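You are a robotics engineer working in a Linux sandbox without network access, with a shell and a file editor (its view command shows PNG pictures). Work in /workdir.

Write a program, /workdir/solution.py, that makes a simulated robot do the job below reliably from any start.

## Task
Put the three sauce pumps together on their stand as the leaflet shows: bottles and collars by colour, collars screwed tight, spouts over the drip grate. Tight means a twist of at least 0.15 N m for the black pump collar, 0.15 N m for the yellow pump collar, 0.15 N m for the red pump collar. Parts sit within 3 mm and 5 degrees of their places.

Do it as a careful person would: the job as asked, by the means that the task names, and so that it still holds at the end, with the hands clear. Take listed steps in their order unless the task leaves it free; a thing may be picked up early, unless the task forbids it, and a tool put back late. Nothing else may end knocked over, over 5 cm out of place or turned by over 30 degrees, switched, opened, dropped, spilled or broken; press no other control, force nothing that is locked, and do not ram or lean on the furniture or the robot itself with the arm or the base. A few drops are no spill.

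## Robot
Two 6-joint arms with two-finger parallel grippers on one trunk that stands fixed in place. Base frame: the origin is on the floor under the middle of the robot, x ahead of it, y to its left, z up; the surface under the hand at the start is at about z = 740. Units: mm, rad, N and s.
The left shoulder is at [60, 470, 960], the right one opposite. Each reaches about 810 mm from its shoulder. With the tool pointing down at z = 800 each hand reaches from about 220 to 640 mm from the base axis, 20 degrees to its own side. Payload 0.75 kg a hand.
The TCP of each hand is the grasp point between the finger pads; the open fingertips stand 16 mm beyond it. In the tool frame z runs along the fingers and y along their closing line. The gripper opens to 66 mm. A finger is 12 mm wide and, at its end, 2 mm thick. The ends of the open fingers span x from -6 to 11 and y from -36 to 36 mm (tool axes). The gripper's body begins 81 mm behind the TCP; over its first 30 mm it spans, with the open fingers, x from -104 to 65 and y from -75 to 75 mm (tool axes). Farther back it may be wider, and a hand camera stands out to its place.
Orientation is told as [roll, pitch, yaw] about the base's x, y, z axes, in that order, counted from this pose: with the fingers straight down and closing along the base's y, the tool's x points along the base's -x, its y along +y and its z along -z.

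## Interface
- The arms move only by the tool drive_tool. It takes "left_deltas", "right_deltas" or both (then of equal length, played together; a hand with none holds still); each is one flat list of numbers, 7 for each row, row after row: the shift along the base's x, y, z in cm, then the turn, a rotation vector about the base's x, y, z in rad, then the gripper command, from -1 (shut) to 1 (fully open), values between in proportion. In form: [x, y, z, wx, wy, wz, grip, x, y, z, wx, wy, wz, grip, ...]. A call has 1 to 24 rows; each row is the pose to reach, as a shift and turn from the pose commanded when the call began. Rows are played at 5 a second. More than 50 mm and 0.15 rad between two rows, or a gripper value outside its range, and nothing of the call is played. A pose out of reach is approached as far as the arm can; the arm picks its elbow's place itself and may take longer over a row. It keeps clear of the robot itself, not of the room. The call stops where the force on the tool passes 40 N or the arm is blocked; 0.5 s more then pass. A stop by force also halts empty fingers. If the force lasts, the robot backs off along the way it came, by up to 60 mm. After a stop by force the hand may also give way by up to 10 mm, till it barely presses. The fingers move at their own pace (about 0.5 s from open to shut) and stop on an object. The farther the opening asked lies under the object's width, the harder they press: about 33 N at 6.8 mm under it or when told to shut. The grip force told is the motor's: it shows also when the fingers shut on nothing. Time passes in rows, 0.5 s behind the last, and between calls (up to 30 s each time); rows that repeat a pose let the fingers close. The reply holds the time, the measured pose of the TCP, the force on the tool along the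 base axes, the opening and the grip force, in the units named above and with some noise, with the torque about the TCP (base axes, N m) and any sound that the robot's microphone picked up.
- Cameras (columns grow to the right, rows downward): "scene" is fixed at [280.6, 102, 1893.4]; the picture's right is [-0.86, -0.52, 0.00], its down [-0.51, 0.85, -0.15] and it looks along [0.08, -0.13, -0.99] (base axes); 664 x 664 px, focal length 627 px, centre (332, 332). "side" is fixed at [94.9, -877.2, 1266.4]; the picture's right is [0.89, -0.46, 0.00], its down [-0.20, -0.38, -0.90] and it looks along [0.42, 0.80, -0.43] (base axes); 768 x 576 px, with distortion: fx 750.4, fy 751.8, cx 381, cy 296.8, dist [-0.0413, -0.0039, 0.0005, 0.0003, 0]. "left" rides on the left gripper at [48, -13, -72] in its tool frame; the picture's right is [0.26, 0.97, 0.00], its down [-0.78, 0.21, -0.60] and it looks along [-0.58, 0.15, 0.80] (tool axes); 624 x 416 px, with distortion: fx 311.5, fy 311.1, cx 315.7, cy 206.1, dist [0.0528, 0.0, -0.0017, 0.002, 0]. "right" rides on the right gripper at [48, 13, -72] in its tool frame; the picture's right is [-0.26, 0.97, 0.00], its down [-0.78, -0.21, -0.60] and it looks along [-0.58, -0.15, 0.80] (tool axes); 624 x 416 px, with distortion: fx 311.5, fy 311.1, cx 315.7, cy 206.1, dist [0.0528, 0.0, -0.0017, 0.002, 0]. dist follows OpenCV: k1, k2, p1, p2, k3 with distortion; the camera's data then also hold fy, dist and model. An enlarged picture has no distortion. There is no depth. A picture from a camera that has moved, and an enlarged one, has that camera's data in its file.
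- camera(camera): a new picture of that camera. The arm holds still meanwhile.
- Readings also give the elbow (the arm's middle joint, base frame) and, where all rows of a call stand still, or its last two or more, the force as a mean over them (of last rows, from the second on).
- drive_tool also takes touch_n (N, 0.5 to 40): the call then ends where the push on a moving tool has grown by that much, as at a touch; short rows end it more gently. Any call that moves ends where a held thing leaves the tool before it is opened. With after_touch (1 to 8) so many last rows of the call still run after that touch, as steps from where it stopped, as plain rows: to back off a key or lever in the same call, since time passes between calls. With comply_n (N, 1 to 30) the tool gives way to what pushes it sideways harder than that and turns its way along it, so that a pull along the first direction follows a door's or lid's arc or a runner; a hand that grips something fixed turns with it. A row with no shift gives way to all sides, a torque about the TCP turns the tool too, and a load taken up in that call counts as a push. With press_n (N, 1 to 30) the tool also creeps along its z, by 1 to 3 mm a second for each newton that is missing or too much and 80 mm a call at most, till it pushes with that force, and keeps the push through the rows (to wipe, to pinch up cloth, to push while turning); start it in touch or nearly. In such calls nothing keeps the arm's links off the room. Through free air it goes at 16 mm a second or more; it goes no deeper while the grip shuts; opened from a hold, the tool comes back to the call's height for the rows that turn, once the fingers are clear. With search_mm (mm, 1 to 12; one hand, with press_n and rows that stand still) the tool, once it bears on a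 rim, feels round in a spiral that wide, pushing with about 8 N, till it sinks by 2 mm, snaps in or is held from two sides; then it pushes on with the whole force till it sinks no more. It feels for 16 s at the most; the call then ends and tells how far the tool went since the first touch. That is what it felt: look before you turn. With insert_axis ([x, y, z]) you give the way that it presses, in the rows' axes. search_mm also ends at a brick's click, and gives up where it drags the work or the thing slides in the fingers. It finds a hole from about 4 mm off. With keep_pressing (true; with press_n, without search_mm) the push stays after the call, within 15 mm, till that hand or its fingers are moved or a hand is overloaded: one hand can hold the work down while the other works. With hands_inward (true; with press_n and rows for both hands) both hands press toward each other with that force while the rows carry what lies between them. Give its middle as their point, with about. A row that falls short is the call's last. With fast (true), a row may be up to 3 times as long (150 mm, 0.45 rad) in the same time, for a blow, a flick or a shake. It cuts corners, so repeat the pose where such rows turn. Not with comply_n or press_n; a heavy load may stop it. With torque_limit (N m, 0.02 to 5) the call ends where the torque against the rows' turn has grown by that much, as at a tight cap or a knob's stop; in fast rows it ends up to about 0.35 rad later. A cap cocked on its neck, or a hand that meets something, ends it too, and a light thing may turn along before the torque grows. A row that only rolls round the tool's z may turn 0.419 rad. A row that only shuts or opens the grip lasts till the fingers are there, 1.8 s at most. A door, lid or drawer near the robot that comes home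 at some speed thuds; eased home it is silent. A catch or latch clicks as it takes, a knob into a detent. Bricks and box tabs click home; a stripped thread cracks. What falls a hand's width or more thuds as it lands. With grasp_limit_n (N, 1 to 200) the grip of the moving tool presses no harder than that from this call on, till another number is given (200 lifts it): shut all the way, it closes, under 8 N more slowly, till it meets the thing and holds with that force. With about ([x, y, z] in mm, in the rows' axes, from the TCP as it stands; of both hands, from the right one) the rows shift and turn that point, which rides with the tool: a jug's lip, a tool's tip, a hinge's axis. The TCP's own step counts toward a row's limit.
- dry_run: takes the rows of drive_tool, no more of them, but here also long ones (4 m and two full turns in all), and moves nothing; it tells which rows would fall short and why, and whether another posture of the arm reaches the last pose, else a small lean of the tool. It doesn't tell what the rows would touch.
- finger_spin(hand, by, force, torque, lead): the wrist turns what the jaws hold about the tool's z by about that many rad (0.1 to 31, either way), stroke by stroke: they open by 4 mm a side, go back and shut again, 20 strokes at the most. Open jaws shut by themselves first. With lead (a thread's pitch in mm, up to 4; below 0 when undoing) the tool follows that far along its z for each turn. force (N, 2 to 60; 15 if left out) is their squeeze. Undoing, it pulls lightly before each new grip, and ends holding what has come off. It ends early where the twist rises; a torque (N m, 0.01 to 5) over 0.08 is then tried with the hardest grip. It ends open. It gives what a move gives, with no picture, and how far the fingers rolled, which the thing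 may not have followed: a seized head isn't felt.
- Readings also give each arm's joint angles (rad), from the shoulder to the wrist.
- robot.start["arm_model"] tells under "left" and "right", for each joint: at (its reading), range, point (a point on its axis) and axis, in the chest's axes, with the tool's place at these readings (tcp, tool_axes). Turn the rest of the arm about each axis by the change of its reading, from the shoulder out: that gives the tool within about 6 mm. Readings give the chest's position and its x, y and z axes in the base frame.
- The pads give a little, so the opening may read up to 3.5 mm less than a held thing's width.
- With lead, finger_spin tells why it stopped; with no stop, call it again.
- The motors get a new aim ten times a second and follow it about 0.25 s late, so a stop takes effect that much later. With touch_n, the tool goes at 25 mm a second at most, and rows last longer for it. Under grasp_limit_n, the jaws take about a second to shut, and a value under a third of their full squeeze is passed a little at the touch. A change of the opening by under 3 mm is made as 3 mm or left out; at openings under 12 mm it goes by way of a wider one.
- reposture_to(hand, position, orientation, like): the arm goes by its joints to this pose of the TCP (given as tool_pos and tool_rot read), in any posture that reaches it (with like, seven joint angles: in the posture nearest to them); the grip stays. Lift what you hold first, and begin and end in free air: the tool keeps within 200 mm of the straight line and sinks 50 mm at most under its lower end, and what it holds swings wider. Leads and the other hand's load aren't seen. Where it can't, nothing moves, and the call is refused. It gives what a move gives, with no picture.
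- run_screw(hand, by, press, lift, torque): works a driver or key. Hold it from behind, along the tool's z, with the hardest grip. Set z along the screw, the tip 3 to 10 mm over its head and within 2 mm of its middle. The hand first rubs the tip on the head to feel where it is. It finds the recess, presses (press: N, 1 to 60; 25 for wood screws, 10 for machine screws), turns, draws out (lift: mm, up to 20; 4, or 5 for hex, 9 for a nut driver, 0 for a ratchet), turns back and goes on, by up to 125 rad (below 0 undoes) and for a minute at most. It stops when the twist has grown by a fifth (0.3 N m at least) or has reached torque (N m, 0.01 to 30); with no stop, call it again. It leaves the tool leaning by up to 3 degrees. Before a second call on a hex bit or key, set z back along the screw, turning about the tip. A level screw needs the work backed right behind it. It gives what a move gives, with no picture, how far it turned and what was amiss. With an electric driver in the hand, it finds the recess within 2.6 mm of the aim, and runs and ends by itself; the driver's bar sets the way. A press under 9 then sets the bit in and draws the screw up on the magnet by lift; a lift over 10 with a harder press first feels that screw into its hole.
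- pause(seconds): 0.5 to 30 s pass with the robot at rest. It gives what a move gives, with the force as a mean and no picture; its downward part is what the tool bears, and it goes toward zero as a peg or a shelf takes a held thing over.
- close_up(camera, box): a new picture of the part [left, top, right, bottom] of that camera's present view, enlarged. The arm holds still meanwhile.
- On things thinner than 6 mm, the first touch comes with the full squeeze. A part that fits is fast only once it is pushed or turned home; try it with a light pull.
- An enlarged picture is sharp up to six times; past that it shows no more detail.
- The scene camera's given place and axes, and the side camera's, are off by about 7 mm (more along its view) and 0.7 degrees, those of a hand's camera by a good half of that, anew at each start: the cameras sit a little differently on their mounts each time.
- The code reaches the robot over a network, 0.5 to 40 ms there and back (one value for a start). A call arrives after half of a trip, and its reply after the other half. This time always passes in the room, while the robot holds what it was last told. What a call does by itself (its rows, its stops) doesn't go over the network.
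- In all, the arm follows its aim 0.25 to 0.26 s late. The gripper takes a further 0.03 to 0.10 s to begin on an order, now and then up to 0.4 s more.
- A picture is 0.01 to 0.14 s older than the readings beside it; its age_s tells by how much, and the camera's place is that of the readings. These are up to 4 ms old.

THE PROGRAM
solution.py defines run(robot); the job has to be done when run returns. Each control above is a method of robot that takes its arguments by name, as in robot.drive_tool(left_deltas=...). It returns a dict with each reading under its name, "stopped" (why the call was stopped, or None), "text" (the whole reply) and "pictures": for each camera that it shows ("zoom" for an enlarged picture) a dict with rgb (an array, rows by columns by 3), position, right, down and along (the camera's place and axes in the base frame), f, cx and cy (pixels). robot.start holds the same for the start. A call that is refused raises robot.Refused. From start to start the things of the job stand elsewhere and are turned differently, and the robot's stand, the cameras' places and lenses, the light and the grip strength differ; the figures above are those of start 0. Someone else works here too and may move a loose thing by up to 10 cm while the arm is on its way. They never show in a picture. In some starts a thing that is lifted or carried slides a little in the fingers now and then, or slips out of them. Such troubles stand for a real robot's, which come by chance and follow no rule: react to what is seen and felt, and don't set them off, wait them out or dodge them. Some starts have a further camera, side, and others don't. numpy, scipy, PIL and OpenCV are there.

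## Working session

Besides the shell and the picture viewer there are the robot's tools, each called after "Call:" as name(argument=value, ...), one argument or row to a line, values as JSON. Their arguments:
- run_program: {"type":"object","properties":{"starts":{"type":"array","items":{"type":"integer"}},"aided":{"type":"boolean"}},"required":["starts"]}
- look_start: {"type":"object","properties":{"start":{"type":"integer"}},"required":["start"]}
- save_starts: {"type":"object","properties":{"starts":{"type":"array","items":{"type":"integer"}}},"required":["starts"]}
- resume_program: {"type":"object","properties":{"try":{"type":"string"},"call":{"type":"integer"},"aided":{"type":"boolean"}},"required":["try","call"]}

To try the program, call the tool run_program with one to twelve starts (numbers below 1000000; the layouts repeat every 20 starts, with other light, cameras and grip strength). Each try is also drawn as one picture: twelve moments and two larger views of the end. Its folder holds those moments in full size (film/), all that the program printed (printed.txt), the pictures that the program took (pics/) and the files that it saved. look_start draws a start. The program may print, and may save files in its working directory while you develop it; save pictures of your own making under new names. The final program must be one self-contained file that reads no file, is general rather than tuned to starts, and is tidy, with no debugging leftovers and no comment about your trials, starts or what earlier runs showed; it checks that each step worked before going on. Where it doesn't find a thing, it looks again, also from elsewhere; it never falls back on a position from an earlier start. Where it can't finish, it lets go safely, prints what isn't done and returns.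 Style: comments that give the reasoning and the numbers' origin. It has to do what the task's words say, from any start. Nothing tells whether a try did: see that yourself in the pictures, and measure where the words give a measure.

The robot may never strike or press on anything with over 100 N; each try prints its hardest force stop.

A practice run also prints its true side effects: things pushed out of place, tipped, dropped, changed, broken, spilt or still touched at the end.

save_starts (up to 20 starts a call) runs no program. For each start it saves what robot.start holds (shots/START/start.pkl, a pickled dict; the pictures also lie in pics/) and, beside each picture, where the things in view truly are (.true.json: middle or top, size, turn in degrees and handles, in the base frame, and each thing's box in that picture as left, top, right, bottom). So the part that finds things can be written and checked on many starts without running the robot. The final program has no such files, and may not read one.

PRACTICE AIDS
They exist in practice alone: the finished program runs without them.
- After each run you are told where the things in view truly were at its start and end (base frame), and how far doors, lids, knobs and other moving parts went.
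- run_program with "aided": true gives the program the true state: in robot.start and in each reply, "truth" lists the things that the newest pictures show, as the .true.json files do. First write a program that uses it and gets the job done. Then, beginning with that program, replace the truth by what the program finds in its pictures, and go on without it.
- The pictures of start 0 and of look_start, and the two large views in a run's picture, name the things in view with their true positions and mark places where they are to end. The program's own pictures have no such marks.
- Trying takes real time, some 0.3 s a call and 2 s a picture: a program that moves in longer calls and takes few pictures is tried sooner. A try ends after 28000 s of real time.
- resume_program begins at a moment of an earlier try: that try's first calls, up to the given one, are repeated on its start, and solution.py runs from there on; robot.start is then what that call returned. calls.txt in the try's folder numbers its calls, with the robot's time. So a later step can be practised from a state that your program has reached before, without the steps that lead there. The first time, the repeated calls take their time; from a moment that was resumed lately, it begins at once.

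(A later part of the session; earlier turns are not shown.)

```bash
cd /workdir; cat src/c_vision.py
```

```text
# ---------------------------------------------------------------------------
# Pictures, and fitting shapes to their edges
# ---------------------------------------------------------------------------

BINS = 8  # edges are told apart by their direction, in steps of 22.5 degrees

# By brightness, green over red and blue over green, each 1 for the table. The bounds lie
# between the values that the things show in light and in shade.
TINTS = {"yellow": lambda r, gr, bg: (bg < 0.38) & (gr > 0.62),
         "red": lambda r, gr, bg: gr < 0.47,
         "black": lambda r, gr, bg: (r < 0.42) & (gr > 0.83) & (bg > 0.75),
         "wood": lambda r, gr, bg: (gr > 0.6) & (gr < 0.87) & (bg > 0.45) & (bg < 0.83),
         "grey": lambda r, gr, bg: (r > 0.3) & (gr > 0.87) & (bg > 0.82),
         "any": lambda r, gr, bg: r > 0}


class Picture:
    """A picture without distortion, and the pose of its camera (x right, y down, z along)."""

    def __init__(self, rgb, focal, centre, T, blockers=()):
        self.rgb, self.focal, self.centre, self.T = rgb, focal, np.asarray(centre, float), T
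        self.size = np.array(rgb.shape[1::-1])
        self.blockers = list(blockers)  # shapes and poses of the grippers when it was taken
        self.known = []                 # shapes and poses whose own edges are accounted for,
        self.covered = []               # and those that account for all edges within them
        self.white = None               # the table's colour as this camera shows it

    @classmethod
    def of(cls, shot, T, blockers=()):
        # The robot counts from the corner of the first pixel, the arrays from its middle.
        return cls(np.ascontiguousarray(shot["rgb"], np.uint8), shot["f"], [shot["cx"] - 0.5, shot["cy"] - 0.5], T, blockers)

    @property
    def eye(self):
        return self.T[:3, 3]

    def pixels(self, points):
        p = (np.asarray(points) - self.eye) @ self.T[:3, :3]
        return p[..., :2] / np.maximum(p[..., 2:], 1e-3) * self.focal + self.centre

    def rays(self, pixels):
        d = (np.asarray(pixels, float) - self.centre) / self.focal
        return np.concatenate([d, np.ones_like(d[..., :1])], -1) @ self.T[:3, :3].T

    def on_plane(self, pixels, point, normal=Z):
        d = self.rays(pixels)
        return self.eye + d * ((point - self.eye) @ normal / (d @ normal))[..., None]

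    def scale(self, point):
        """Pixels per mm at that point."""
        return self.focal / max((point - self.eye) @ self.T[:3, 2], 1.0)

    def inside(self, pixels, border=0):
        return np.all((pixels >= border) & (pixels <= self.size - 1 - border), -1)

    def box(self, point=None, half=None):
        """The box for an enlargement about a point. Past six times it would show nothing more."""
        if point is None:
            return [0, 0, *self.size.tolist()]
        reach = np.clip(half * self.scale(point) / self.size[1], 1 / 12, 1 / 2) * self.size
        middle = np.clip(self.pixels(point) + 0.5, reach, self.size - reach)
        return np.r_[middle - reach, middle + reach].tolist()

    def around(self, point, half):
        """The part that shows half (mm) to all sides of a point."""
        corners = self.pixels(point + half * unit(block((-1, 0, 1), (-1, 0, 1), (-1, 0, 1))) @ self.T[:3, :3].T)
        low = np.clip(corners.min(0), 0, self.size - 16).astype(int)
        high = np.clip(corners.max(0), low + 16, self.size).astype(int)
        part = Picture(self.rgb[low[1]:high[1], low[0]:high[0]], self.focal, self.centre - low, self.T, self.blockers)
        part.known, part.covered, part.white = self.known, self.covered, self.white
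        return part

    def tinted(self, tint, pixels):
        """Whether these pixels have that tint, judged by their ratios to the table's colour."""
        at = np.clip(pixels + 0.5, 0, self.size - 1).astype(int)
        r, g, b = np.moveaxis((self.soft[at[..., 1], at[..., 0]] + 4) / self.white, -1, 0)
        return TINTS[tint](r, g / r, b / g)

    def soft(self):
        return cv2.GaussianBlur(self.rgb.astype(np.float32), (0, 0), 1.0)

    def edges(self):
        """Strength (in units of the grain) and direction of the steepest change of colour.
        The logarithm makes edges in shadow count as much as those in the light, and taking
        off the surroundings' mean leaves out soft shadows and the wood's figure."""
        level = np.log(self.soft + 25)
        gx, gy = cv2.Sobel(level, -1, 1, 0, scale=1 / 8), cv2.Sobel(level, -1, 0, 1, scale=1 / 8)
        xx, yy, xy = (cv2.transform(a * b, np.full((1, 3), 1 / 3)) for a, b in ((gx, gx), (gy, gy), (gx, gy)))
        strength = np.sqrt((xx + yy) / 2 + np.hypot((xx - yy) / 2, xy))
        grain = 1.4 * np.percentile(strength[::3, ::3], 25) + 0.001
        strength = np.maximum(strength - 0.7 * cv2.GaussianBlur(strength, (0, 0), 2.5), 0) / grain
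        return strength, np.arctan2(2 * xy, xx - yy) / 2

    def nearest(self):
        """For each direction, how many quarter pixels it is to the next such edge."""
        strength, turn = self.edges
        parts = [np.int16(np.minimum(strength, 200) * 100 * f(turn)) for f in (np.cos, np.sin)]
        thin = cv2.Canny(*parts, 130, 260, L2gradient=True) > 0
        for shape, T in self.known:
            middle = apply(T, shape.middle)
            if self.inside(self.pixels(middle), -shape.radius * self.scale(middle)):
                points, normals = self.outline(shape, T, count=int(25 * shape.radius))
                wide = 1.3 * self.scale(middle)
                u, v = np.clip(self.pixels(points)[:, None, None] + 0.5 + normals[:, None, None] * np.arange(-wide, wide, 0.7)[:, None]
                               + normals[:, None, None, ::-1] * [1, -1] * np.linspace(-wide, wide, 5)[:, None, None],
                               0, self.size - 1).astype(int).T
                along = np.abs(np.cos(turn[v, u]) * normals[:, 0] + np.sin(turn[v, u]) * normals[:, 1]) > 0.9
                thin[v[along], u[along]] = False
        cover = np.zeros(thin.shape, np.uint8)
        for shape, T in self.covered:
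            for hull in shape.hulls:
                rim = cv2.convexHull(np.int32(self.pixels(apply(T, hull.points)) + 0.5))
                cv2.polylines(cv2.fillConvexPoly(cover, rim, 1), [rim], True, 1, int(2 * self.scale(T[:3, 3])) + 1)
        thin &= cover == 0
        lower = np.floor(turn * (BINS / np.pi)).astype(np.int8) % BINS
        return np.array([cv2.convertScaleAbs(cv2.distanceTransform(
            np.uint8(~(thin & ((lower == k) | (lower == (k - 1) % BINS)))), cv2.DIST_L2, 3), alpha=4) for k in range(BINS)])

    def outline(self, shape, T, others=(), count=240):
        """The shape's visible edge points (base frame) and the edges' normals in the picture."""
        points, along = shape.outline(apply(inverse(T), self.eye), count)
        points, along = apply(T, points), along @ T[:3, :3].T
        seen = self.inside(self.pixels(points), 3)
        seen[seen] = ~hidden(points[seen], self.eye, [*self.blockers, *others])
        points, along = points[seen], along[seen]
        return points, unit(self.pixels(points + 0.1 * along) - self.pixels(points))[:, ::-1] * [1, -1]

    def move(self, M):
        """Correct the pose of the camera, and so of the fingers beside it."""
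        self.T, self.blockers = M @ self.T, [(shape, M @ T) for shape, T in self.blockers]

    def agreement(self, shape, T, others=()):
        """The share of the visible outline that lies on edges, beyond what would by chance."""
        points, normals = self.outline(shape, T, others, 300)
        if len(points) < 25:
            return 0.0
        scale = self.scale(apply(T, shape.middle))
        aside = np.array([0, -3.5, -2, 2, 3.5])[:, None, None] * max(scale, 2)
        at = np.clip(self.pixels(points) + aside * normals + 0.5, 0, self.size - 1).astype(int)
        near = self.nearest[direction_bins(normals), at[..., 1], at[..., 0]] / 4
        on = np.exp(-0.5 * (near / np.hypot(1.1, 0.3 * scale)) ** 2).mean(1)
        return on[0] - 0.6 * on[1:].mean()

    def evidence(self, shape, T, others=()):
        """The agreement, weighted so that of two poses the one that explains more edges wins."""
        length = len(self.outline(shape, T, others, 300)[0]) / 300 * shape.showing(apply(inverse(T), self.eye))[-1]
        return self.agreement(shape, T, others) * min(length / shape.radius / 9, 1.5) ** 0.4

    def offsets(self, pixels, normals, reach):
        """How far along each normal the most telling edge within reach lies, and how clear it is."""
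        steps = np.arange(-np.ceil(reach) - 2, np.ceil(reach) + 3)
        at = (pixels[:, None] + normals[:, None] * steps[:, None]).astype(np.float32)
        sideways = (normals[:, None, ::-1] * [1.5, -1.5]).astype(np.float32)
        colours = sum(cv2.remap(self.soft, at + k * sideways, None, cv2.INTER_LINEAR, borderMode=cv2.BORDER_REPLICATE)
                      for k in (-1, 0, 1))
        change = norm(colours[:, 2:] - colours[:, :-2], axis=-1)
        strength, turn = (cv2.remap(layer, at[:, 2:-2], None, cv2.INTER_NEAREST) for layer in self.edges)
        agree = np.abs(np.cos(turn) * normals[:, :1] + np.sin(turn) * normals[:, 1:]) > 0.88
        tops = (change[:, 1:-1] >= change[:, 2:]) & (change[:, 1:-1] > change[:, :-2]) & agree & (strength > 0.7)
        clear = tops * strength / (strength + 1.5)
        exact = steps[2:-2] + peak(change[:, :-2], change[:, 1:-1], change[:, 2:])
        best = np.arange(len(pixels)), (clear * np.exp(-2 * np.minimum((exact / reach) ** 2, 20))).argmax(1)
        return np.where(clear[best] > 0, exact[best], 0), clear[best]


def hidden(points, eye, others):
    """Which points these shapes hide from the eye, with a margin for their own uncertainty."""
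    sight, behind = unit(points - eye), np.zeros(len(points), bool)
    for shape, T in others:
        near = ~behind & (norm(np.cross(sight, apply(T, shape.middle) - eye), axis=1) < shape.radius)
        if near.any():
            back = inverse(T)
            behind[near] = shape.hides(apply(back, eye), apply(back, points[near] - 2 * sight[near]), 0.5)
    return behind


def peak(before, at, after):
    """Where a parabola through three neighbouring values has its top."""
    return 0.5 * (before - after) / np.minimum(before - 2 * at + after, -1e-9)


def told_pose(shot):
    """The camera's pose as the robot tells it."""
    u, _, vt = np.linalg.svd(np.column_stack([shot["right"], shot["down"], shot["along"]]))
    return pose(shot["position"], u @ vt)


def freedom(shift, turn, axes=np.eye(3)):
    """The spread of a pose: so many mm along, and so many rad about, each of these axes."""
    spread = np.zeros((6, 6))
    spread[:3, :3], spread[3:, 3:] = axes * shift, axes * turn
    return spread


def stepped(shape, T, step):
    """T shifted, and turned about the shape's middle."""
    middle, R = apply(T, shape.middle), rotation(step[3:])
    return pose(middle + step[:3] + R @ (T[:3, 3] - middle), R @ T[:3, :3])


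def direction_bins(normals):
    return np.round(np.arctan2(normals[:, 1], normals[:, 0]) * (BINS / np.pi)).astype(int) % BINS


def search(shape, T, pictures, spread, others=()):
    """A swarm of poses about T closes in on the one whose outline lies best on the edges,
    while the distance at which an edge still counts shrinks."""
    chance = np.random.default_rng(1)
    middle = apply(T, shape.middle)
    width = max(norm(spread[:3], axis=1).max(), 0.6 * shape.radius * norm(spread[3:], axis=1).max())
    swarm, lead = chance.normal(size=(700, 6)), np.zeros(6)
    swarm[0] = 0
    for generation, slack in enumerate(np.geomspace(max(width / 3, 0.8), 0.5, 9)):
        if generation % 3 == 0:
            best = stepped(shape, T, spread @ lead)
            views = [(picture, *picture.outline(shape, best, others, 110)) for picture in pictures]
            unturn = T @ inverse(best)
        steps = swarm @ spread.T
        turns = Rotation.from_rotvec(steps[:, 3:]).as_matrix()
        total, counted = 0, 1e-9
        for picture, points, normals in views:
            moved = (apply(unturn, points) - middle) @ turns.transpose(0, 2, 1) + (middle + steps[:, None, :3])
            at = np.clip(picture.pixels(moved) + 0.5, 0, picture.size - 1).astype(int)
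            worth = np.exp(-0.5 * (np.arange(256) / 4 / min(np.hypot(slack * picture.scale(middle), 0.8), 25)) ** 2)
            total = total + worth[picture.nearest[direction_bins(normals), at[..., 1], at[..., 0]]].sum(1)
            counted += len(points)
        leaders = swarm[np.argsort(0.004 * (swarm**2).sum(1) - total / counted)[:30]]
        lead = leaders[0]
        a, b, c = leaders[np.int_(30 * chance.random((3, 260)) ** 1.5)]
        swarm = np.vstack([leaders, a + 0.6 * (b - c) * chance.random((260, 1))
                           + chance.normal(size=(260, 6)) * chance.random((260, 1)) * 2 * slack / width])
    return stepped(shape, T, spread @ lead)


def polish(shape, T, pictures, spread, others=(), reaches=(1.5, 1.0, 0.7, 0.5, 0.4), doubt=0.0):
    """Least squares on the edges' exact places. Each picture may be off sideways by about doubt
    (mm), and is moved to agree."""
    origin, x = T, np.zeros(6 + 2 * len(pictures))
    for reach in reaches:
        middle = apply(T, shape.middle)
        normal, right = np.eye(len(x)), -x
        for k, picture in enumerate(pictures):
            points, normals = picture.outline(shape, T, others, 400)
            if len(points) < 12:
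                continue
            scale = picture.scale(middle)
            pixels, window = picture.pixels(points), np.hypot(reach * scale, 1.5)
            offsets, clear = picture.offsets(pixels, normals, window)
            slope = np.column_stack([((picture.pixels(points + 0.01 * d) - pixels) * normals).sum(1) for d in np.eye(3)]) * 100
            J = np.zeros((len(points), len(x)))
            J[:, :6] = np.hstack([slope, np.cross(points - middle, slope)]) @ spread
            J[:, 6 + 2 * k:8 + 2 * k] = -doubt * slope @ picture.T[:3, :2]
            close = 1 / (1 + (2 * offsets / window) ** 2) ** 2
            # Neighbouring points err together: a picture counts as 30 independent ones,
            # each good to a third of a pixel and a tenth of a millimetre.
            weight = clear * close * (30 / 400) / (0.33**2 + (0.1 * scale) ** 2)
            normal, right = normal + J.T @ (J * weight[:, None]), right + J.T @ (weight * offsets)
        step = np.linalg.solve(normal, right)
        x = x + step
        T = stepped(shape, origin, spread @ x[:6])
        for picture, off in zip(pictures, step[6:].reshape(-1, 2)):
            picture.move(pose(picture.T[:3, :2] @ off * doubt))
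    return T


def fit(shape, T, pictures, spread, others=(), doubt=0.0):
    """The pose near T in which the shape best fits the pictures."""
    reach = shape.radius + 2 * norm(spread[:3], axis=1).max() + 8
    pictures = [picture.around(apply(T, shape.middle), reach) for picture in pictures]
    return polish(shape, search(shape, T, pictures, spread, others), pictures, spread, others, doubt=doubt)


def from_above(pictures, low, high, scale):
    """What pictures from one eye show of a rectangle of the table, as one picture looking
    straight down, in which a flat thing has the same size everywhere."""
    eye, size = pictures[0].eye, np.int_(np.subtract(high, low)[::-1] * scale)
    view = Picture(np.zeros((size[1], size[0], 3), np.uint8), scale * (eye[2] - TABLE), scale * (high - eye[:2])[::-1],
                   pose(eye, frame(-Z, -Y)), pictures[0].blockers)
    for picture in pictures:
        corners = np.float32([[0, 0], [1, 0], [1, 1], [0, 1]]) * picture.size * 0.2 + picture.size * 0.4
        H = cv2.getPerspectiveTransform(np.float32(corners), np.float32(view.pixels(eye + picture.rays(corners))))
        shrink = picture.scale(np.r_[np.add(low, high) / 2, TABLE]) / scale
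        source = cv2.GaussianBlur(picture.rgb, (0, 0), 0.4 * shrink) if shrink > 1.5 else picture.rgb
        covered = cv2.warpPerspective(np.ones(source.shape[:2], np.uint8), H, size, flags=cv2.INTER_NEAREST) > 0
        view.rgb[covered] = cv2.warpPerspective(source, H, size, flags=cv2.INTER_CUBIC, borderMode=cv2.BORDER_REPLICATE)[covered]
    colours = view.rgb[::5, ::5].reshape(-1, 3)
    view.white = np.median(colours[colours[:, 2] >= np.percentile(colours[colours[:, 0] > 0, 2], 65)], 0) + 4.0
    return view


def resting(kind, up, at, step, all_round=False):
    """The kind's poses on the table with its middle at a place, turned in steps of this angle
    (all round, or until they look the same again)."""
    R = frame(up, Y if abs(unit(up)[1]) < 0.9 else X).T
    middle = np.r_[at, TABLE - ((kind.shape.corners - kind.shape.middle) @ R[2]).min()]
    period = 2 * np.pi / (kind.symmetry or 1e9) if abs(R[2, 2]) > 0.999 and not all_round else 2 * np.pi
    return [pose(middle - rz(yaw) @ R @ kind.shape.middle, rz(yaw) @ R)
            for yaw in np.linspace(0, period, 1 + int(period / step), endpoint=False)]


def spot(view, kind, tint, rests, at, half, count):
    """For each rest, the likeliest poses of a kind within half (mm) of a place in a view from
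    above, with their scores: its outline is slid over the edges in steps of 2 mm."""
    centre = np.r_[at, TABLE]
    scale = view.scale(centre)
    cells, spare = int(half / 2), int(kind.shape.radius * 0.65) + 6
    grid = np.arange(-cells - spare, cells + spare + 1) * 2.0
    part = view.around(centre, grid[-1])
    u, v = np.clip(np.int_(part.pixels(centre)[:, None] + grid * scale + 0.5), 0, part.size[:, None] - 1)
    worth = np.uint8(250 * np.exp(-0.5 * (np.arange(256) / 4 / scale / 1.6) ** 2))
    # In a tangle of edges anything fits, so part of what fits by chance is taken off.
    maps = [np.int16(m) - 0.6 * cv2.GaussianBlur(m, (0, 0), 3.5) for m in worth[part.nearest[:, v[:, None], u]]]
    off_colour = ~part.tinted(tint, np.stack(np.meshgrid(u, v), -1))
    if off_colour.mean() > 0.999:
        return []
    windows = np.lib.stride_tricks.sliding_window_view(np.int16([*maps, off_colour]), (2 * cells + 1,) * 2, (1, 2))
    origin, found = view.pixels(centre), []

    def cells_of(pixels):
        return np.clip(np.round((pixels - origin) / scale / 2).astype(int) + spare, 0, 2 * spare).T[::-1]

    for rest in rests:
        poses = resting(kind, rest, at, 4.5 / kind.shape.radius)
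        best, which = np.full(windows.shape[-2:], -1.0), np.zeros(windows.shape[-2:], int)
        for k, T in enumerate(poses):
            points, along = kind.shape.outline(apply(inverse(T), view.eye), 64 if kind.shape.radius < 100 else 110)
            pixels, ahead = view.pixels(apply(T, [points, points + 0.1 * along]))
            bins = direction_bins((ahead - pixels)[:, ::-1] * [1, -1])
            score = windows[(bins, *cells_of(pixels))].sum(0, dtype=np.int16) / (250 * len(points))
            if tint != "any":
                score -= 0.5 * windows[(BINS, *cells_of(view.pixels(apply(T, kind.shape.core))))].mean(0)
            which[score > best], best = k, np.maximum(best, score)
        rows, columns = np.nonzero(best == cv2.dilate(best, np.ones((7, 7))))
        for k in np.argsort(-best[rows, columns])[:count]:
            T = poses[which[rows[k], columns[k]]]
            middle = apply(T, kind.shape.middle)
            moved = view.on_plane(view.pixels(middle) + 2 * scale * (np.array([columns[k], rows[k]]) - cells), middle)
            found.append((best[rows[k], columns[k]], shifted(T, moved - middle)))
    return found
```

```bash
cd /workdir; cat src/d_arm.py src/e_calibration.py
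```

```text
# ---------------------------------------------------------------------------
# Moving an arm
# ---------------------------------------------------------------------------

OPEN = 66.0


class Arm:
    """One arm. Poses given to it and told by it are true ones: the calibration supplies the
    offsets between the motors' readings and the links, and the place of the hand's camera.
    What error is left is put down to the shoulder's place, and corrected at each close look."""

    def __init__(self, robot, hand):
        self.robot, self.hand = robot, hand
        self.base, self.offsets = SHOULDER[hand], np.zeros(6)
        self.read(robot.start)
        self.lag = np.zeros(6)  # command minus reading, joint by joint
        self.opening = OPEN     # the opening asked for
        self.load = None        # the thing in the fingers,
        self.grasp = None       # and the tool's pose in its frame
        self.lens = Picture.of(robot.start["pictures"][hand], told_pose(robot.start["pictures"][hand]))
        self.told_mount = inverse(forward(self.base, self.motors)) @ self.lens.T
        self.mount = self.told_mount

    def read(self, reply):
        """The tool's place is told more finely than the joints, so the two are merged."""
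        hand = self.hand
        q = np.array(reply[hand + "_joint angles"], float)[[0, 1, 3, 4, 5, 6]] * MIRROR[hand]
        told = pose(reply[hand + "_tool_pos"], Rotation.from_euler("xyz", reply[hand + "_tool_rot"]).as_matrix() @ DOWN)
        self.motors = self.motors_for(told, q)
        self.width = reply[hand + "_width"]
        self.reply = reply

    def motors_for(self, told, q):
        weight = np.r_[[10.0] * 3, [1000.0] * 3]  # one over the steps of 0.1 mm and 1 mrad
        A = np.vstack([jacobian(q) * weight[:, None], 300 * np.eye(6)])
        b = np.r_[gap(forward(SHOULDER[self.hand], q), told) * weight, np.zeros(6)]
        return q + np.linalg.lstsq(A, b, rcond=None)[0]

    @property
    def q(self):
        return self.motors + self.offsets

    @property
    def tool(self):
        return forward(self.base, self.q)

    @property
    def carried(self):
        return self.tool @ inverse(self.grasp)

    def body(self, q=None, opening=None):
        """The shapes and poses of the forearm, the gripper and its load."""
        forearm, tool = links(self.base, self.q if q is None else q)
        load = [(self.load.shape, tool @ inverse(self.grasp))] if self.load else []
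        return [(ARM_TUBE, forearm), *gripper(tool, self.width if opening is None else opening), *load]

    def play(self, q):
        """By how much the command leads a joint that moves backward and forward. Measured with
        single-joint steps: lifting against gravity, the shoulder and the elbow trail by an
        amount that grows with the reach; sinking, and in the other joints, it is a few mrad."""
        reach = norm(apply(forward(0, q), Z * -100)[:2])
        back = np.array([3, 0.092 * reach, max(7, 0.055 * reach - 14), 5, 4, 4]) / -1000
        ahead = np.array([3, -1, 1, 5, 4, 4]) / 1000
        return back, ahead

    def commands(self, path):
        """The motor commands that take the links through these joint vectors. A row that taking
        up the play would make too long (50 mm, 0.15 rad) is split."""
        lag, before, out = self.lag, self.q, [self.motors + self.lag]
        for q in path:
            back, ahead = self.play(q)
            # A step of under 1.5 mrad does not call for all of the play to be taken up.
            share = np.clip(np.abs(q - before) / 0.0015, 0, 1) ** 2
            lag = lag + share * (np.where(q > before, ahead, back) - lag)
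            command, before = q - self.offsets + lag, q
            step = gap(forward(0, out[-1]), forward(0, command))
            out += list(np.linspace(out[-1], command, 2 + int(max(norm(step[:3]) / 47, norm(step[3:]) / 0.14)))[1:])
        return out[1:]

    def rows(self, commands):
        start = forward(0, self.motors + self.lag)
        steps = [gap(start, forward(0, q)) for q in commands]
        return [float(v) for step in steps for v in (*step[:3] / 10, *step[3:], np.clip(2 * self.opening / OPEN - 1, -1, 1))]

    def played(self, reply, last_command=None):
        """Book a call. Where it ended early or led the arm itself, the command rests where the arm does."""
        self.read(reply)
        back, ahead = self.play(self.q)
        if last_command is None or reply["stopped"] or "out of reach" in reply["text"]:
            self.lag = np.zeros(6)
        else:
            self.lag = np.clip(last_command - self.motors, 1.5 * back - 0.02, ahead + 0.03)

    def drive(self, commands, opening=None, **options):
        """Play motor commands in calls of up to 24 rows."""
        self.opening = self.opening if opening is None else opening
        for first in range(0, len(commands), 24):
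            part = commands[first:first + 24]
            reply = self.robot.drive_tool(**{self.hand + "_deltas": self.rows(part)}, **options)
            self.played(reply, part[-1])
            if reply["stopped"]:
                raise Trouble(reply["stopped"])

    def spaced(self, corners, pace=1.0):
        """Joint vectors along these corners, spaced for rows: at most 38 mm and 0.11 rad, which
        leaves room under the limits for the play to be taken up, and with shorter steps at both
        ends so that the soft arm does not swing."""
        dense = [self.q]
        for q in corners:
            dense += list(np.linspace(dense[-1], q, 2 + int(np.abs(q - dense[-1]).max() / 0.1))[1:])
        tools = [forward(0, q) for q in dense]
        length = [0.0]
        for i in range(1, len(dense)):
            step = gap(tools[i - 1], tools[i])
            length.append(length[-1] + 1e-9 + max(norm(step[:3]) / 38, norm(step[3:]) / 0.11,
                                                  np.abs(dense[i] - dense[i - 1]).max() / 0.22) / pace)
        total = length[-1]
        if total < 0.4:
            return [dense[-1]]
        middle = np.linspace(0, total, 1 + int(np.ceil(total)))
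        at = np.r_[middle[1] * 0.35, middle[1:-1], total - middle[1] * 0.35, total]
        return list(np.column_stack([np.interp(at, length, column) for column in np.transpose(dense)]))

    def follow(self, corners, pace=1.0, opening=None, **options):
        self.drive(self.commands(self.spaced(corners, pace)), opening, **options)

    def line(self, T, start=None):
        """Joint vectors along the straight way to T; None where the arm cannot follow it."""
        q = self.q if start is None else start
        origin = forward(self.base, q)
        step = gap(origin, T)
        count = 1 + int(max(norm(step[:3]) / 15, norm(step[3:]) / 0.1))
        path = []
        for i in range(1, count + 1):
            before, q = q, posture_near(self.base, nudged(origin, step * i / count), q)
            if not workable(q, -0.03) or np.abs(q - before).max() > 0.6:
                return None
            path.append(q)
        return path

    def straight(self, T, pace=1.0, opening=None, **options):
        path = self.line(T)
        if path is None:
            raise Trouble(f"the {self.hand} arm cannot go straight to {np.round(T[:3, 3])}")
        self.follow(path, pace, opening, **options)

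    def nudge(self, step, opening=None, rows=1, **options):
        """Move the command by a small step, leaving the play as it is taken up."""
        command = self.motors + self.lag
        path = [posture_near(0, nudged(forward(0, command), np.multiply(step, k / rows)), command) for k in range(1, rows + 1)]
        if np.isnan(path).any():
            raise Trouble(f"the {self.hand} arm is at the end of its reach")
        self.drive(path, opening, **options)

    def close_in(self, T, within=0.8, tries=5, point=np.zeros(3)):
        """Come down on T until this point of the tool is within so many mm of its place (twice that
        in height). Each step covers only part of what is left, so that the joints keep moving one
        way: a joint that turns back loses the correction in its play."""
        for attempt in range(tries + 1):
            miss, off = gap(self.tool, T), apply(T, point) - apply(self.tool, point)
            if norm(off / [1, 1, 2]) < within and norm(miss[3:]) < 0.02:
                return True
            if attempt == tries:
                return False
            turn = np.clip(0.6 * miss[3:], -0.07, 0.07)
            shift = off * [0.9, 0.9, 0.7 if off[2] < -4 else 0.9] - np.cross(turn, self.tool[:3, :3] @ point)
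            if off[2] > 2:
                self.straight(shifted(T, Z * 7), pace=0.3)
            else:
                self.nudge(np.r_[np.clip(shift, -25, 25), turn], rows=1 + int(norm(shift) / 8))

    def grip(self, opening, **options):
        self.drive([self.motors + self.lag], opening, **options)

    def picture(self, centre=None, half=None):
        """The hand camera's whole view, or an enlargement that shows half (mm) about a point."""
        self.lens.T = self.tool @ self.mount
        shot = self.robot.close_up(camera=self.hand, box=self.lens.box(centre, half))["pictures"]["zoom"]
        # The arm creeps a little between calls; the picture's own pose tells where it was.
        motors = self.motors_for(told_pose(shot) @ inverse(self.told_mount), self.motors)
        self.lag, self.motors = self.lag + self.motors - motors, motors
        picture = Picture.of(shot, self.tool @ self.mount, fingers(self.tool, self.width))
        picture.motors, picture.hand = motors, self.hand
        return picture


def follow_together(moves):
    """Both arms go through their joint vectors at once; moves maps each arm to its corners."""
    plans = {arm: arm.commands(arm.spaced(corners)) for arm, corners in moves.items()}
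    count = max(map(len, plans.values())) + 1
    plans = {arm: plan + plan[-1:] * (count - len(plan)) for arm, plan in plans.items()}
    for first in range(0, count, 24):
        parts = {arm: plan[first:first + 24] for arm, plan in plans.items()}
        reply = next(iter(moves)).robot.drive_tool(**{arm.hand + "_deltas": arm.rows(part) for arm, part in parts.items()})
        for arm, part in parts.items():
            arm.played(reply, part[-1])
        if reply["stopped"]:
            raise Trouble(reply["stopped"])


def parked(hand):
    """Folded and turned outward, where the arm hides nothing on the table from the scene camera."""
    return np.array([1.3 * SIDE[hand], -0.4, 1.95, 0.0, 1.59, 0.0])


# ---------------------------------------------------------------------------
# Calibration. The hands lie degrees off their readings, but constant offsets of
# the joints and of the cameras' mounts explain that to a third of a pixel. They
# are found by looking at the leaflet's print from several postures.
# ---------------------------------------------------------------------------

class SceneCamera:
    def __init__(self, robot):
        self.robot = robot
        self.whole = Picture.of(robot.start["pictures"]["scene"], told_pose(robot.start["pictures"]["scene"]))

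    def enlarged(self, box):
        return Picture.of(self.robot.close_up(camera="scene", box=box)["pictures"]["zoom"], self.whole.T)

    def picture(self, centre=None, half=None):
        """The whole view, or an enlargement that shows half (mm) to all sides of a point."""
        return self.enlarged(self.whole.box(centre, half))

    def tiles(self, low, high):
        """Fourfold enlargements that cover a rectangle of the table."""
        xs, ys = np.meshgrid(*np.linspace(low, high, 30).T)
        pixels = self.whole.pixels(np.column_stack([xs.ravel(), ys.ravel(), np.full(xs.size, TABLE + 30)]))
        size = self.whole.size / 4
        return [self.enlarged(np.r_[cell * size, (cell + 1) * size].tolist())
                for cell in np.unique(pixels[self.whole.inside(pixels)] // size, axis=0)]


def grey(rgb):
    return cv2.normalize(cv2.cvtColor(rgb, cv2.COLOR_RGB2GRAY), None, 0, 255, cv2.NORM_MINMAX)


def find_leaflet(picture):
    """The middle of the densest cluster of corners behind the parts: that is the print."""
    corners = cv2.goodFeaturesToTrack(grey(picture.rgb), 1500, 0.02, 3).reshape(-1, 2)
    points = picture.on_plane(corners, Z * (TABLE + 100))
    points = points[(points[:, 0] > 600) & (np.abs(points[:, 1]) < 600)]
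    if len(points) < 50:
        raise Trouble("the leaflet is not in the scene camera's picture")
    middle = points[np.argmax([(norm(points - p, axis=1) < 130).sum() for p in points])]
    for _ in range(5):
        middle = points[norm(points - middle, axis=1) < 200].mean(0)
    return middle


class Calibration:
    # Unknowns: the leaflet's plane (lean, heading, x), the scene camera's error, then for each
    # arm its joints' offsets and its camera's error. Their spreads are the robot's stated ones.
    SPREAD = np.r_[0.2, 0.3, 60, [7] * 3, [0.01] * 3,
                   np.tile(np.r_[0.02, 0.008, 0.008, 0.04, 0.04, 0.04, [3] * 3, [0.006] * 3], 2)]

    def __init__(self, scene, arms):
        self.scene, self.arms = scene, arms
        self.told = scene.whole.T
        self.middle = find_leaflet(scene.picture())
        self.print = scene.picture(self.middle, 250)
        self.grey = grey(self.print.rgb)
        self.sift = cv2.SIFT_create(1500, contrastThreshold=0.02)
        self.keys = self.sift.detectAndCompute(self.grey, None)
        self.views = []
        self.x = np.zeros(len(self.SPREAD))

    def plane(self, x):
        lean, turn = rad(60) + x[0], x[1]
        return self.middle + X * x[2], rz(turn) @ ry(-lean) @ Z

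    def on_leaflet(self, pixels, x):
        self.print.T = nudged(self.told, x[3:9])
        return self.print.on_plane(pixels, *self.plane(x))

    def of_arm(self, hand, x):
        own = x[9:21] if hand == "left" else x[21:33]
        return own[:6], nudged(self.arms[hand].told_mount, own[6:])

    def predicted(self, picture, pixels, x):
        offsets, mount = self.of_arm(picture.hand, x)
        picture.T = forward(SHOULDER[picture.hand], picture.motors + offsets) @ mount
        return picture.pixels(self.on_leaflet(pixels, x))

    def match(self, picture):
        """Corners of the print and where this picture shows them; None if too few are found."""
        square = self.print.pixels(self.middle) + 100 * np.float32([[-1, -1], [1, -1], [1, 1], [-1, 1]])
        H = cv2.getPerspectiveTransform(np.float32(square), np.float32(self.predicted(picture, square, self.x)))
        view = grey(picture.rgb)

        def warped():
            return cv2.warpPerspective(view, H, self.grey.shape[::-1], flags=cv2.WARP_INVERSE_MAP | cv2.INTER_CUBIC)

        keys, descriptors = self.sift.detectAndCompute(warped(), None)
        if len(keys) < 20:
            return None
        pairs = [a for a, b in cv2.BFMatcher().knnMatch(descriptors, self.keys[1], 2) if a.distance < 0.85 * b.distance]
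        here = np.array([self.keys[0][m.trainIdx].pt for m in pairs]).reshape(-1, 2)
        there = np.array([keys[m.queryIdx].pt for m in pairs]).reshape(-1, 2)
        if len(here) < 14:
            return None
        correction, good = cv2.findHomography(here, there, cv2.USAC_MAGSAC, 3.0, maxIters=20000)
        if correction is None or good.sum() < 12:
            return None
        H = H @ correction
        # Key points are coarse; patches of the print, correlated, are good to a tenth of a pixel.
        soft = cv2.GaussianBlur(self.grey, (0, 0), 1.2)
        corners = cv2.goodFeaturesToTrack(soft, 400, 0.05, 8).reshape(-1, 2).astype(int)
        corners = corners[self.print.inside(corners, 20)]
        for _ in range(2):
            flat, found = warped(), []
            for u, v in corners:
                s = cv2.matchTemplate(flat[v - 18:v + 19, u - 18:u + 19], soft[v - 12:v + 13, u - 12:u + 13],
                                      cv2.TM_CCOEFF_NORMED)
                j, i = np.unravel_index(s.argmax(), s.shape)
                if s[j, i] > 0.8 and 0 < i < 12 and 0 < j < 12:
                    found.append([u, v, u + i - 6 + peak(*s[j, i - 1:i + 2]), v + j - 6 + peak(*s[j - 1:j + 2, i])])
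            if len(found) < 50:
                return None
            here, there = np.array(found)[:, :2], cv2.perspectiveTransform(np.array(found)[None, :, 2:], H)[0]
            H, good = cv2.findHomography(here, there, cv2.RANSAC, 0.7)
            if H is None or good.sum() < 45:
                return None
        keep = np.flatnonzero(good)
        keep = keep[np.linspace(0, len(keep) - 1, 40).astype(int)]
        return picture, here[keep], there[keep]

    def misses(self, x):
        return [self.predicted(picture, here, x) - there for picture, here, there in self.views]

    def solve(self):
        def residuals(y):
            # A view's corners share most of their error, so each counts as good to one pixel only.
            return np.concatenate([m.ravel() for m in self.misses(y * self.SPREAD)] + [y])

        self.x = least_squares(residuals, self.x / self.SPREAD, max_nfev=12).x * self.SPREAD
        self.scene.whole.T = nudged(self.told, self.x[3:9])
        for hand, arm in self.arms.items():
            arm.offsets, arm.mount = self.of_arm(hand, self.x)

    def station(self, arm, place, roll):
        """The arm's camera at this place relative to the leaflet, with the print in the upper
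        half of its picture, which the fingers leave free."""
        middle = self.plane(self.x)[0]
        eye = np.array([middle[0] - place[0], SIDE[arm.hand] * place[1], place[2]])
        camera = frame(middle - eye, np.cross(Z, middle - eye)) @ rz(SIDE[arm.hand] * roll) @ rx(-0.3)
        q = posture(arm.base, pose(eye, camera) @ inverse(arm.mount))
        return q if workable(q) else None

    def leaflet(self):
        """The leaflet's pose: the middle of its foot, from the print's outermost corners."""
        point, normal = self.plane(self.x)
        R = frame(Z, -normal)
        corners = self.on_leaflet(np.vstack([here for _, here, _ in self.views]), self.x)
        across = (corners - point) @ R[:, 1]
        foot = point + R[:, 1] * (across.min() + across.max()) / 2 + Z * (TABLE - point[2])
        return pose(foot + R[:, 0] * ((point - foot) @ normal / (R[:, 0] @ normal)), R)

    def run(self):
        # Back from the leaflet, out to the arm's side, height, and roll. These bend each joint
        # differently, and keep the fingers 60 mm over the bottles and the hands apart.
        stations = [(430, 380, 1090, 0.0), (300, 430, 1060, -0.7), (230, 300, 1120, 0.5), (330, 190, 1030, -0.5),
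                    (440, 170, 1100, 0.6), (470, 260, 1030, -0.2), (350, 300, 1180, 0.8), (300, 220, 1100, 0.0),
                    (400, 320, 1040, 0.4), (360, 260, 1130, -0.4)]
        for *place, roll in stations:
            moves = {arm: [q] for arm in self.arms.values() if (q := self.station(arm, place, roll)) is not None}
            if not moves:
                continue
            follow_together(moves)
            matches = [self.match(arm.picture()) for arm in moves]
            self.views += [m for m in matches if m]
            counts = [sum(view[0].hand == hand for view in self.views) for hand in self.arms]
            if any(matches) and (max(counts) <= 2 or min(counts) >= 6):
                self.solve()
            if min(counts) >= 6:
                break
        if min(sum(view[0].hand == hand for view in self.views) for hand in self.arms) < 4:
            raise Trouble("the hands' cameras did not see the leaflet often enough")
        self.solve()
```

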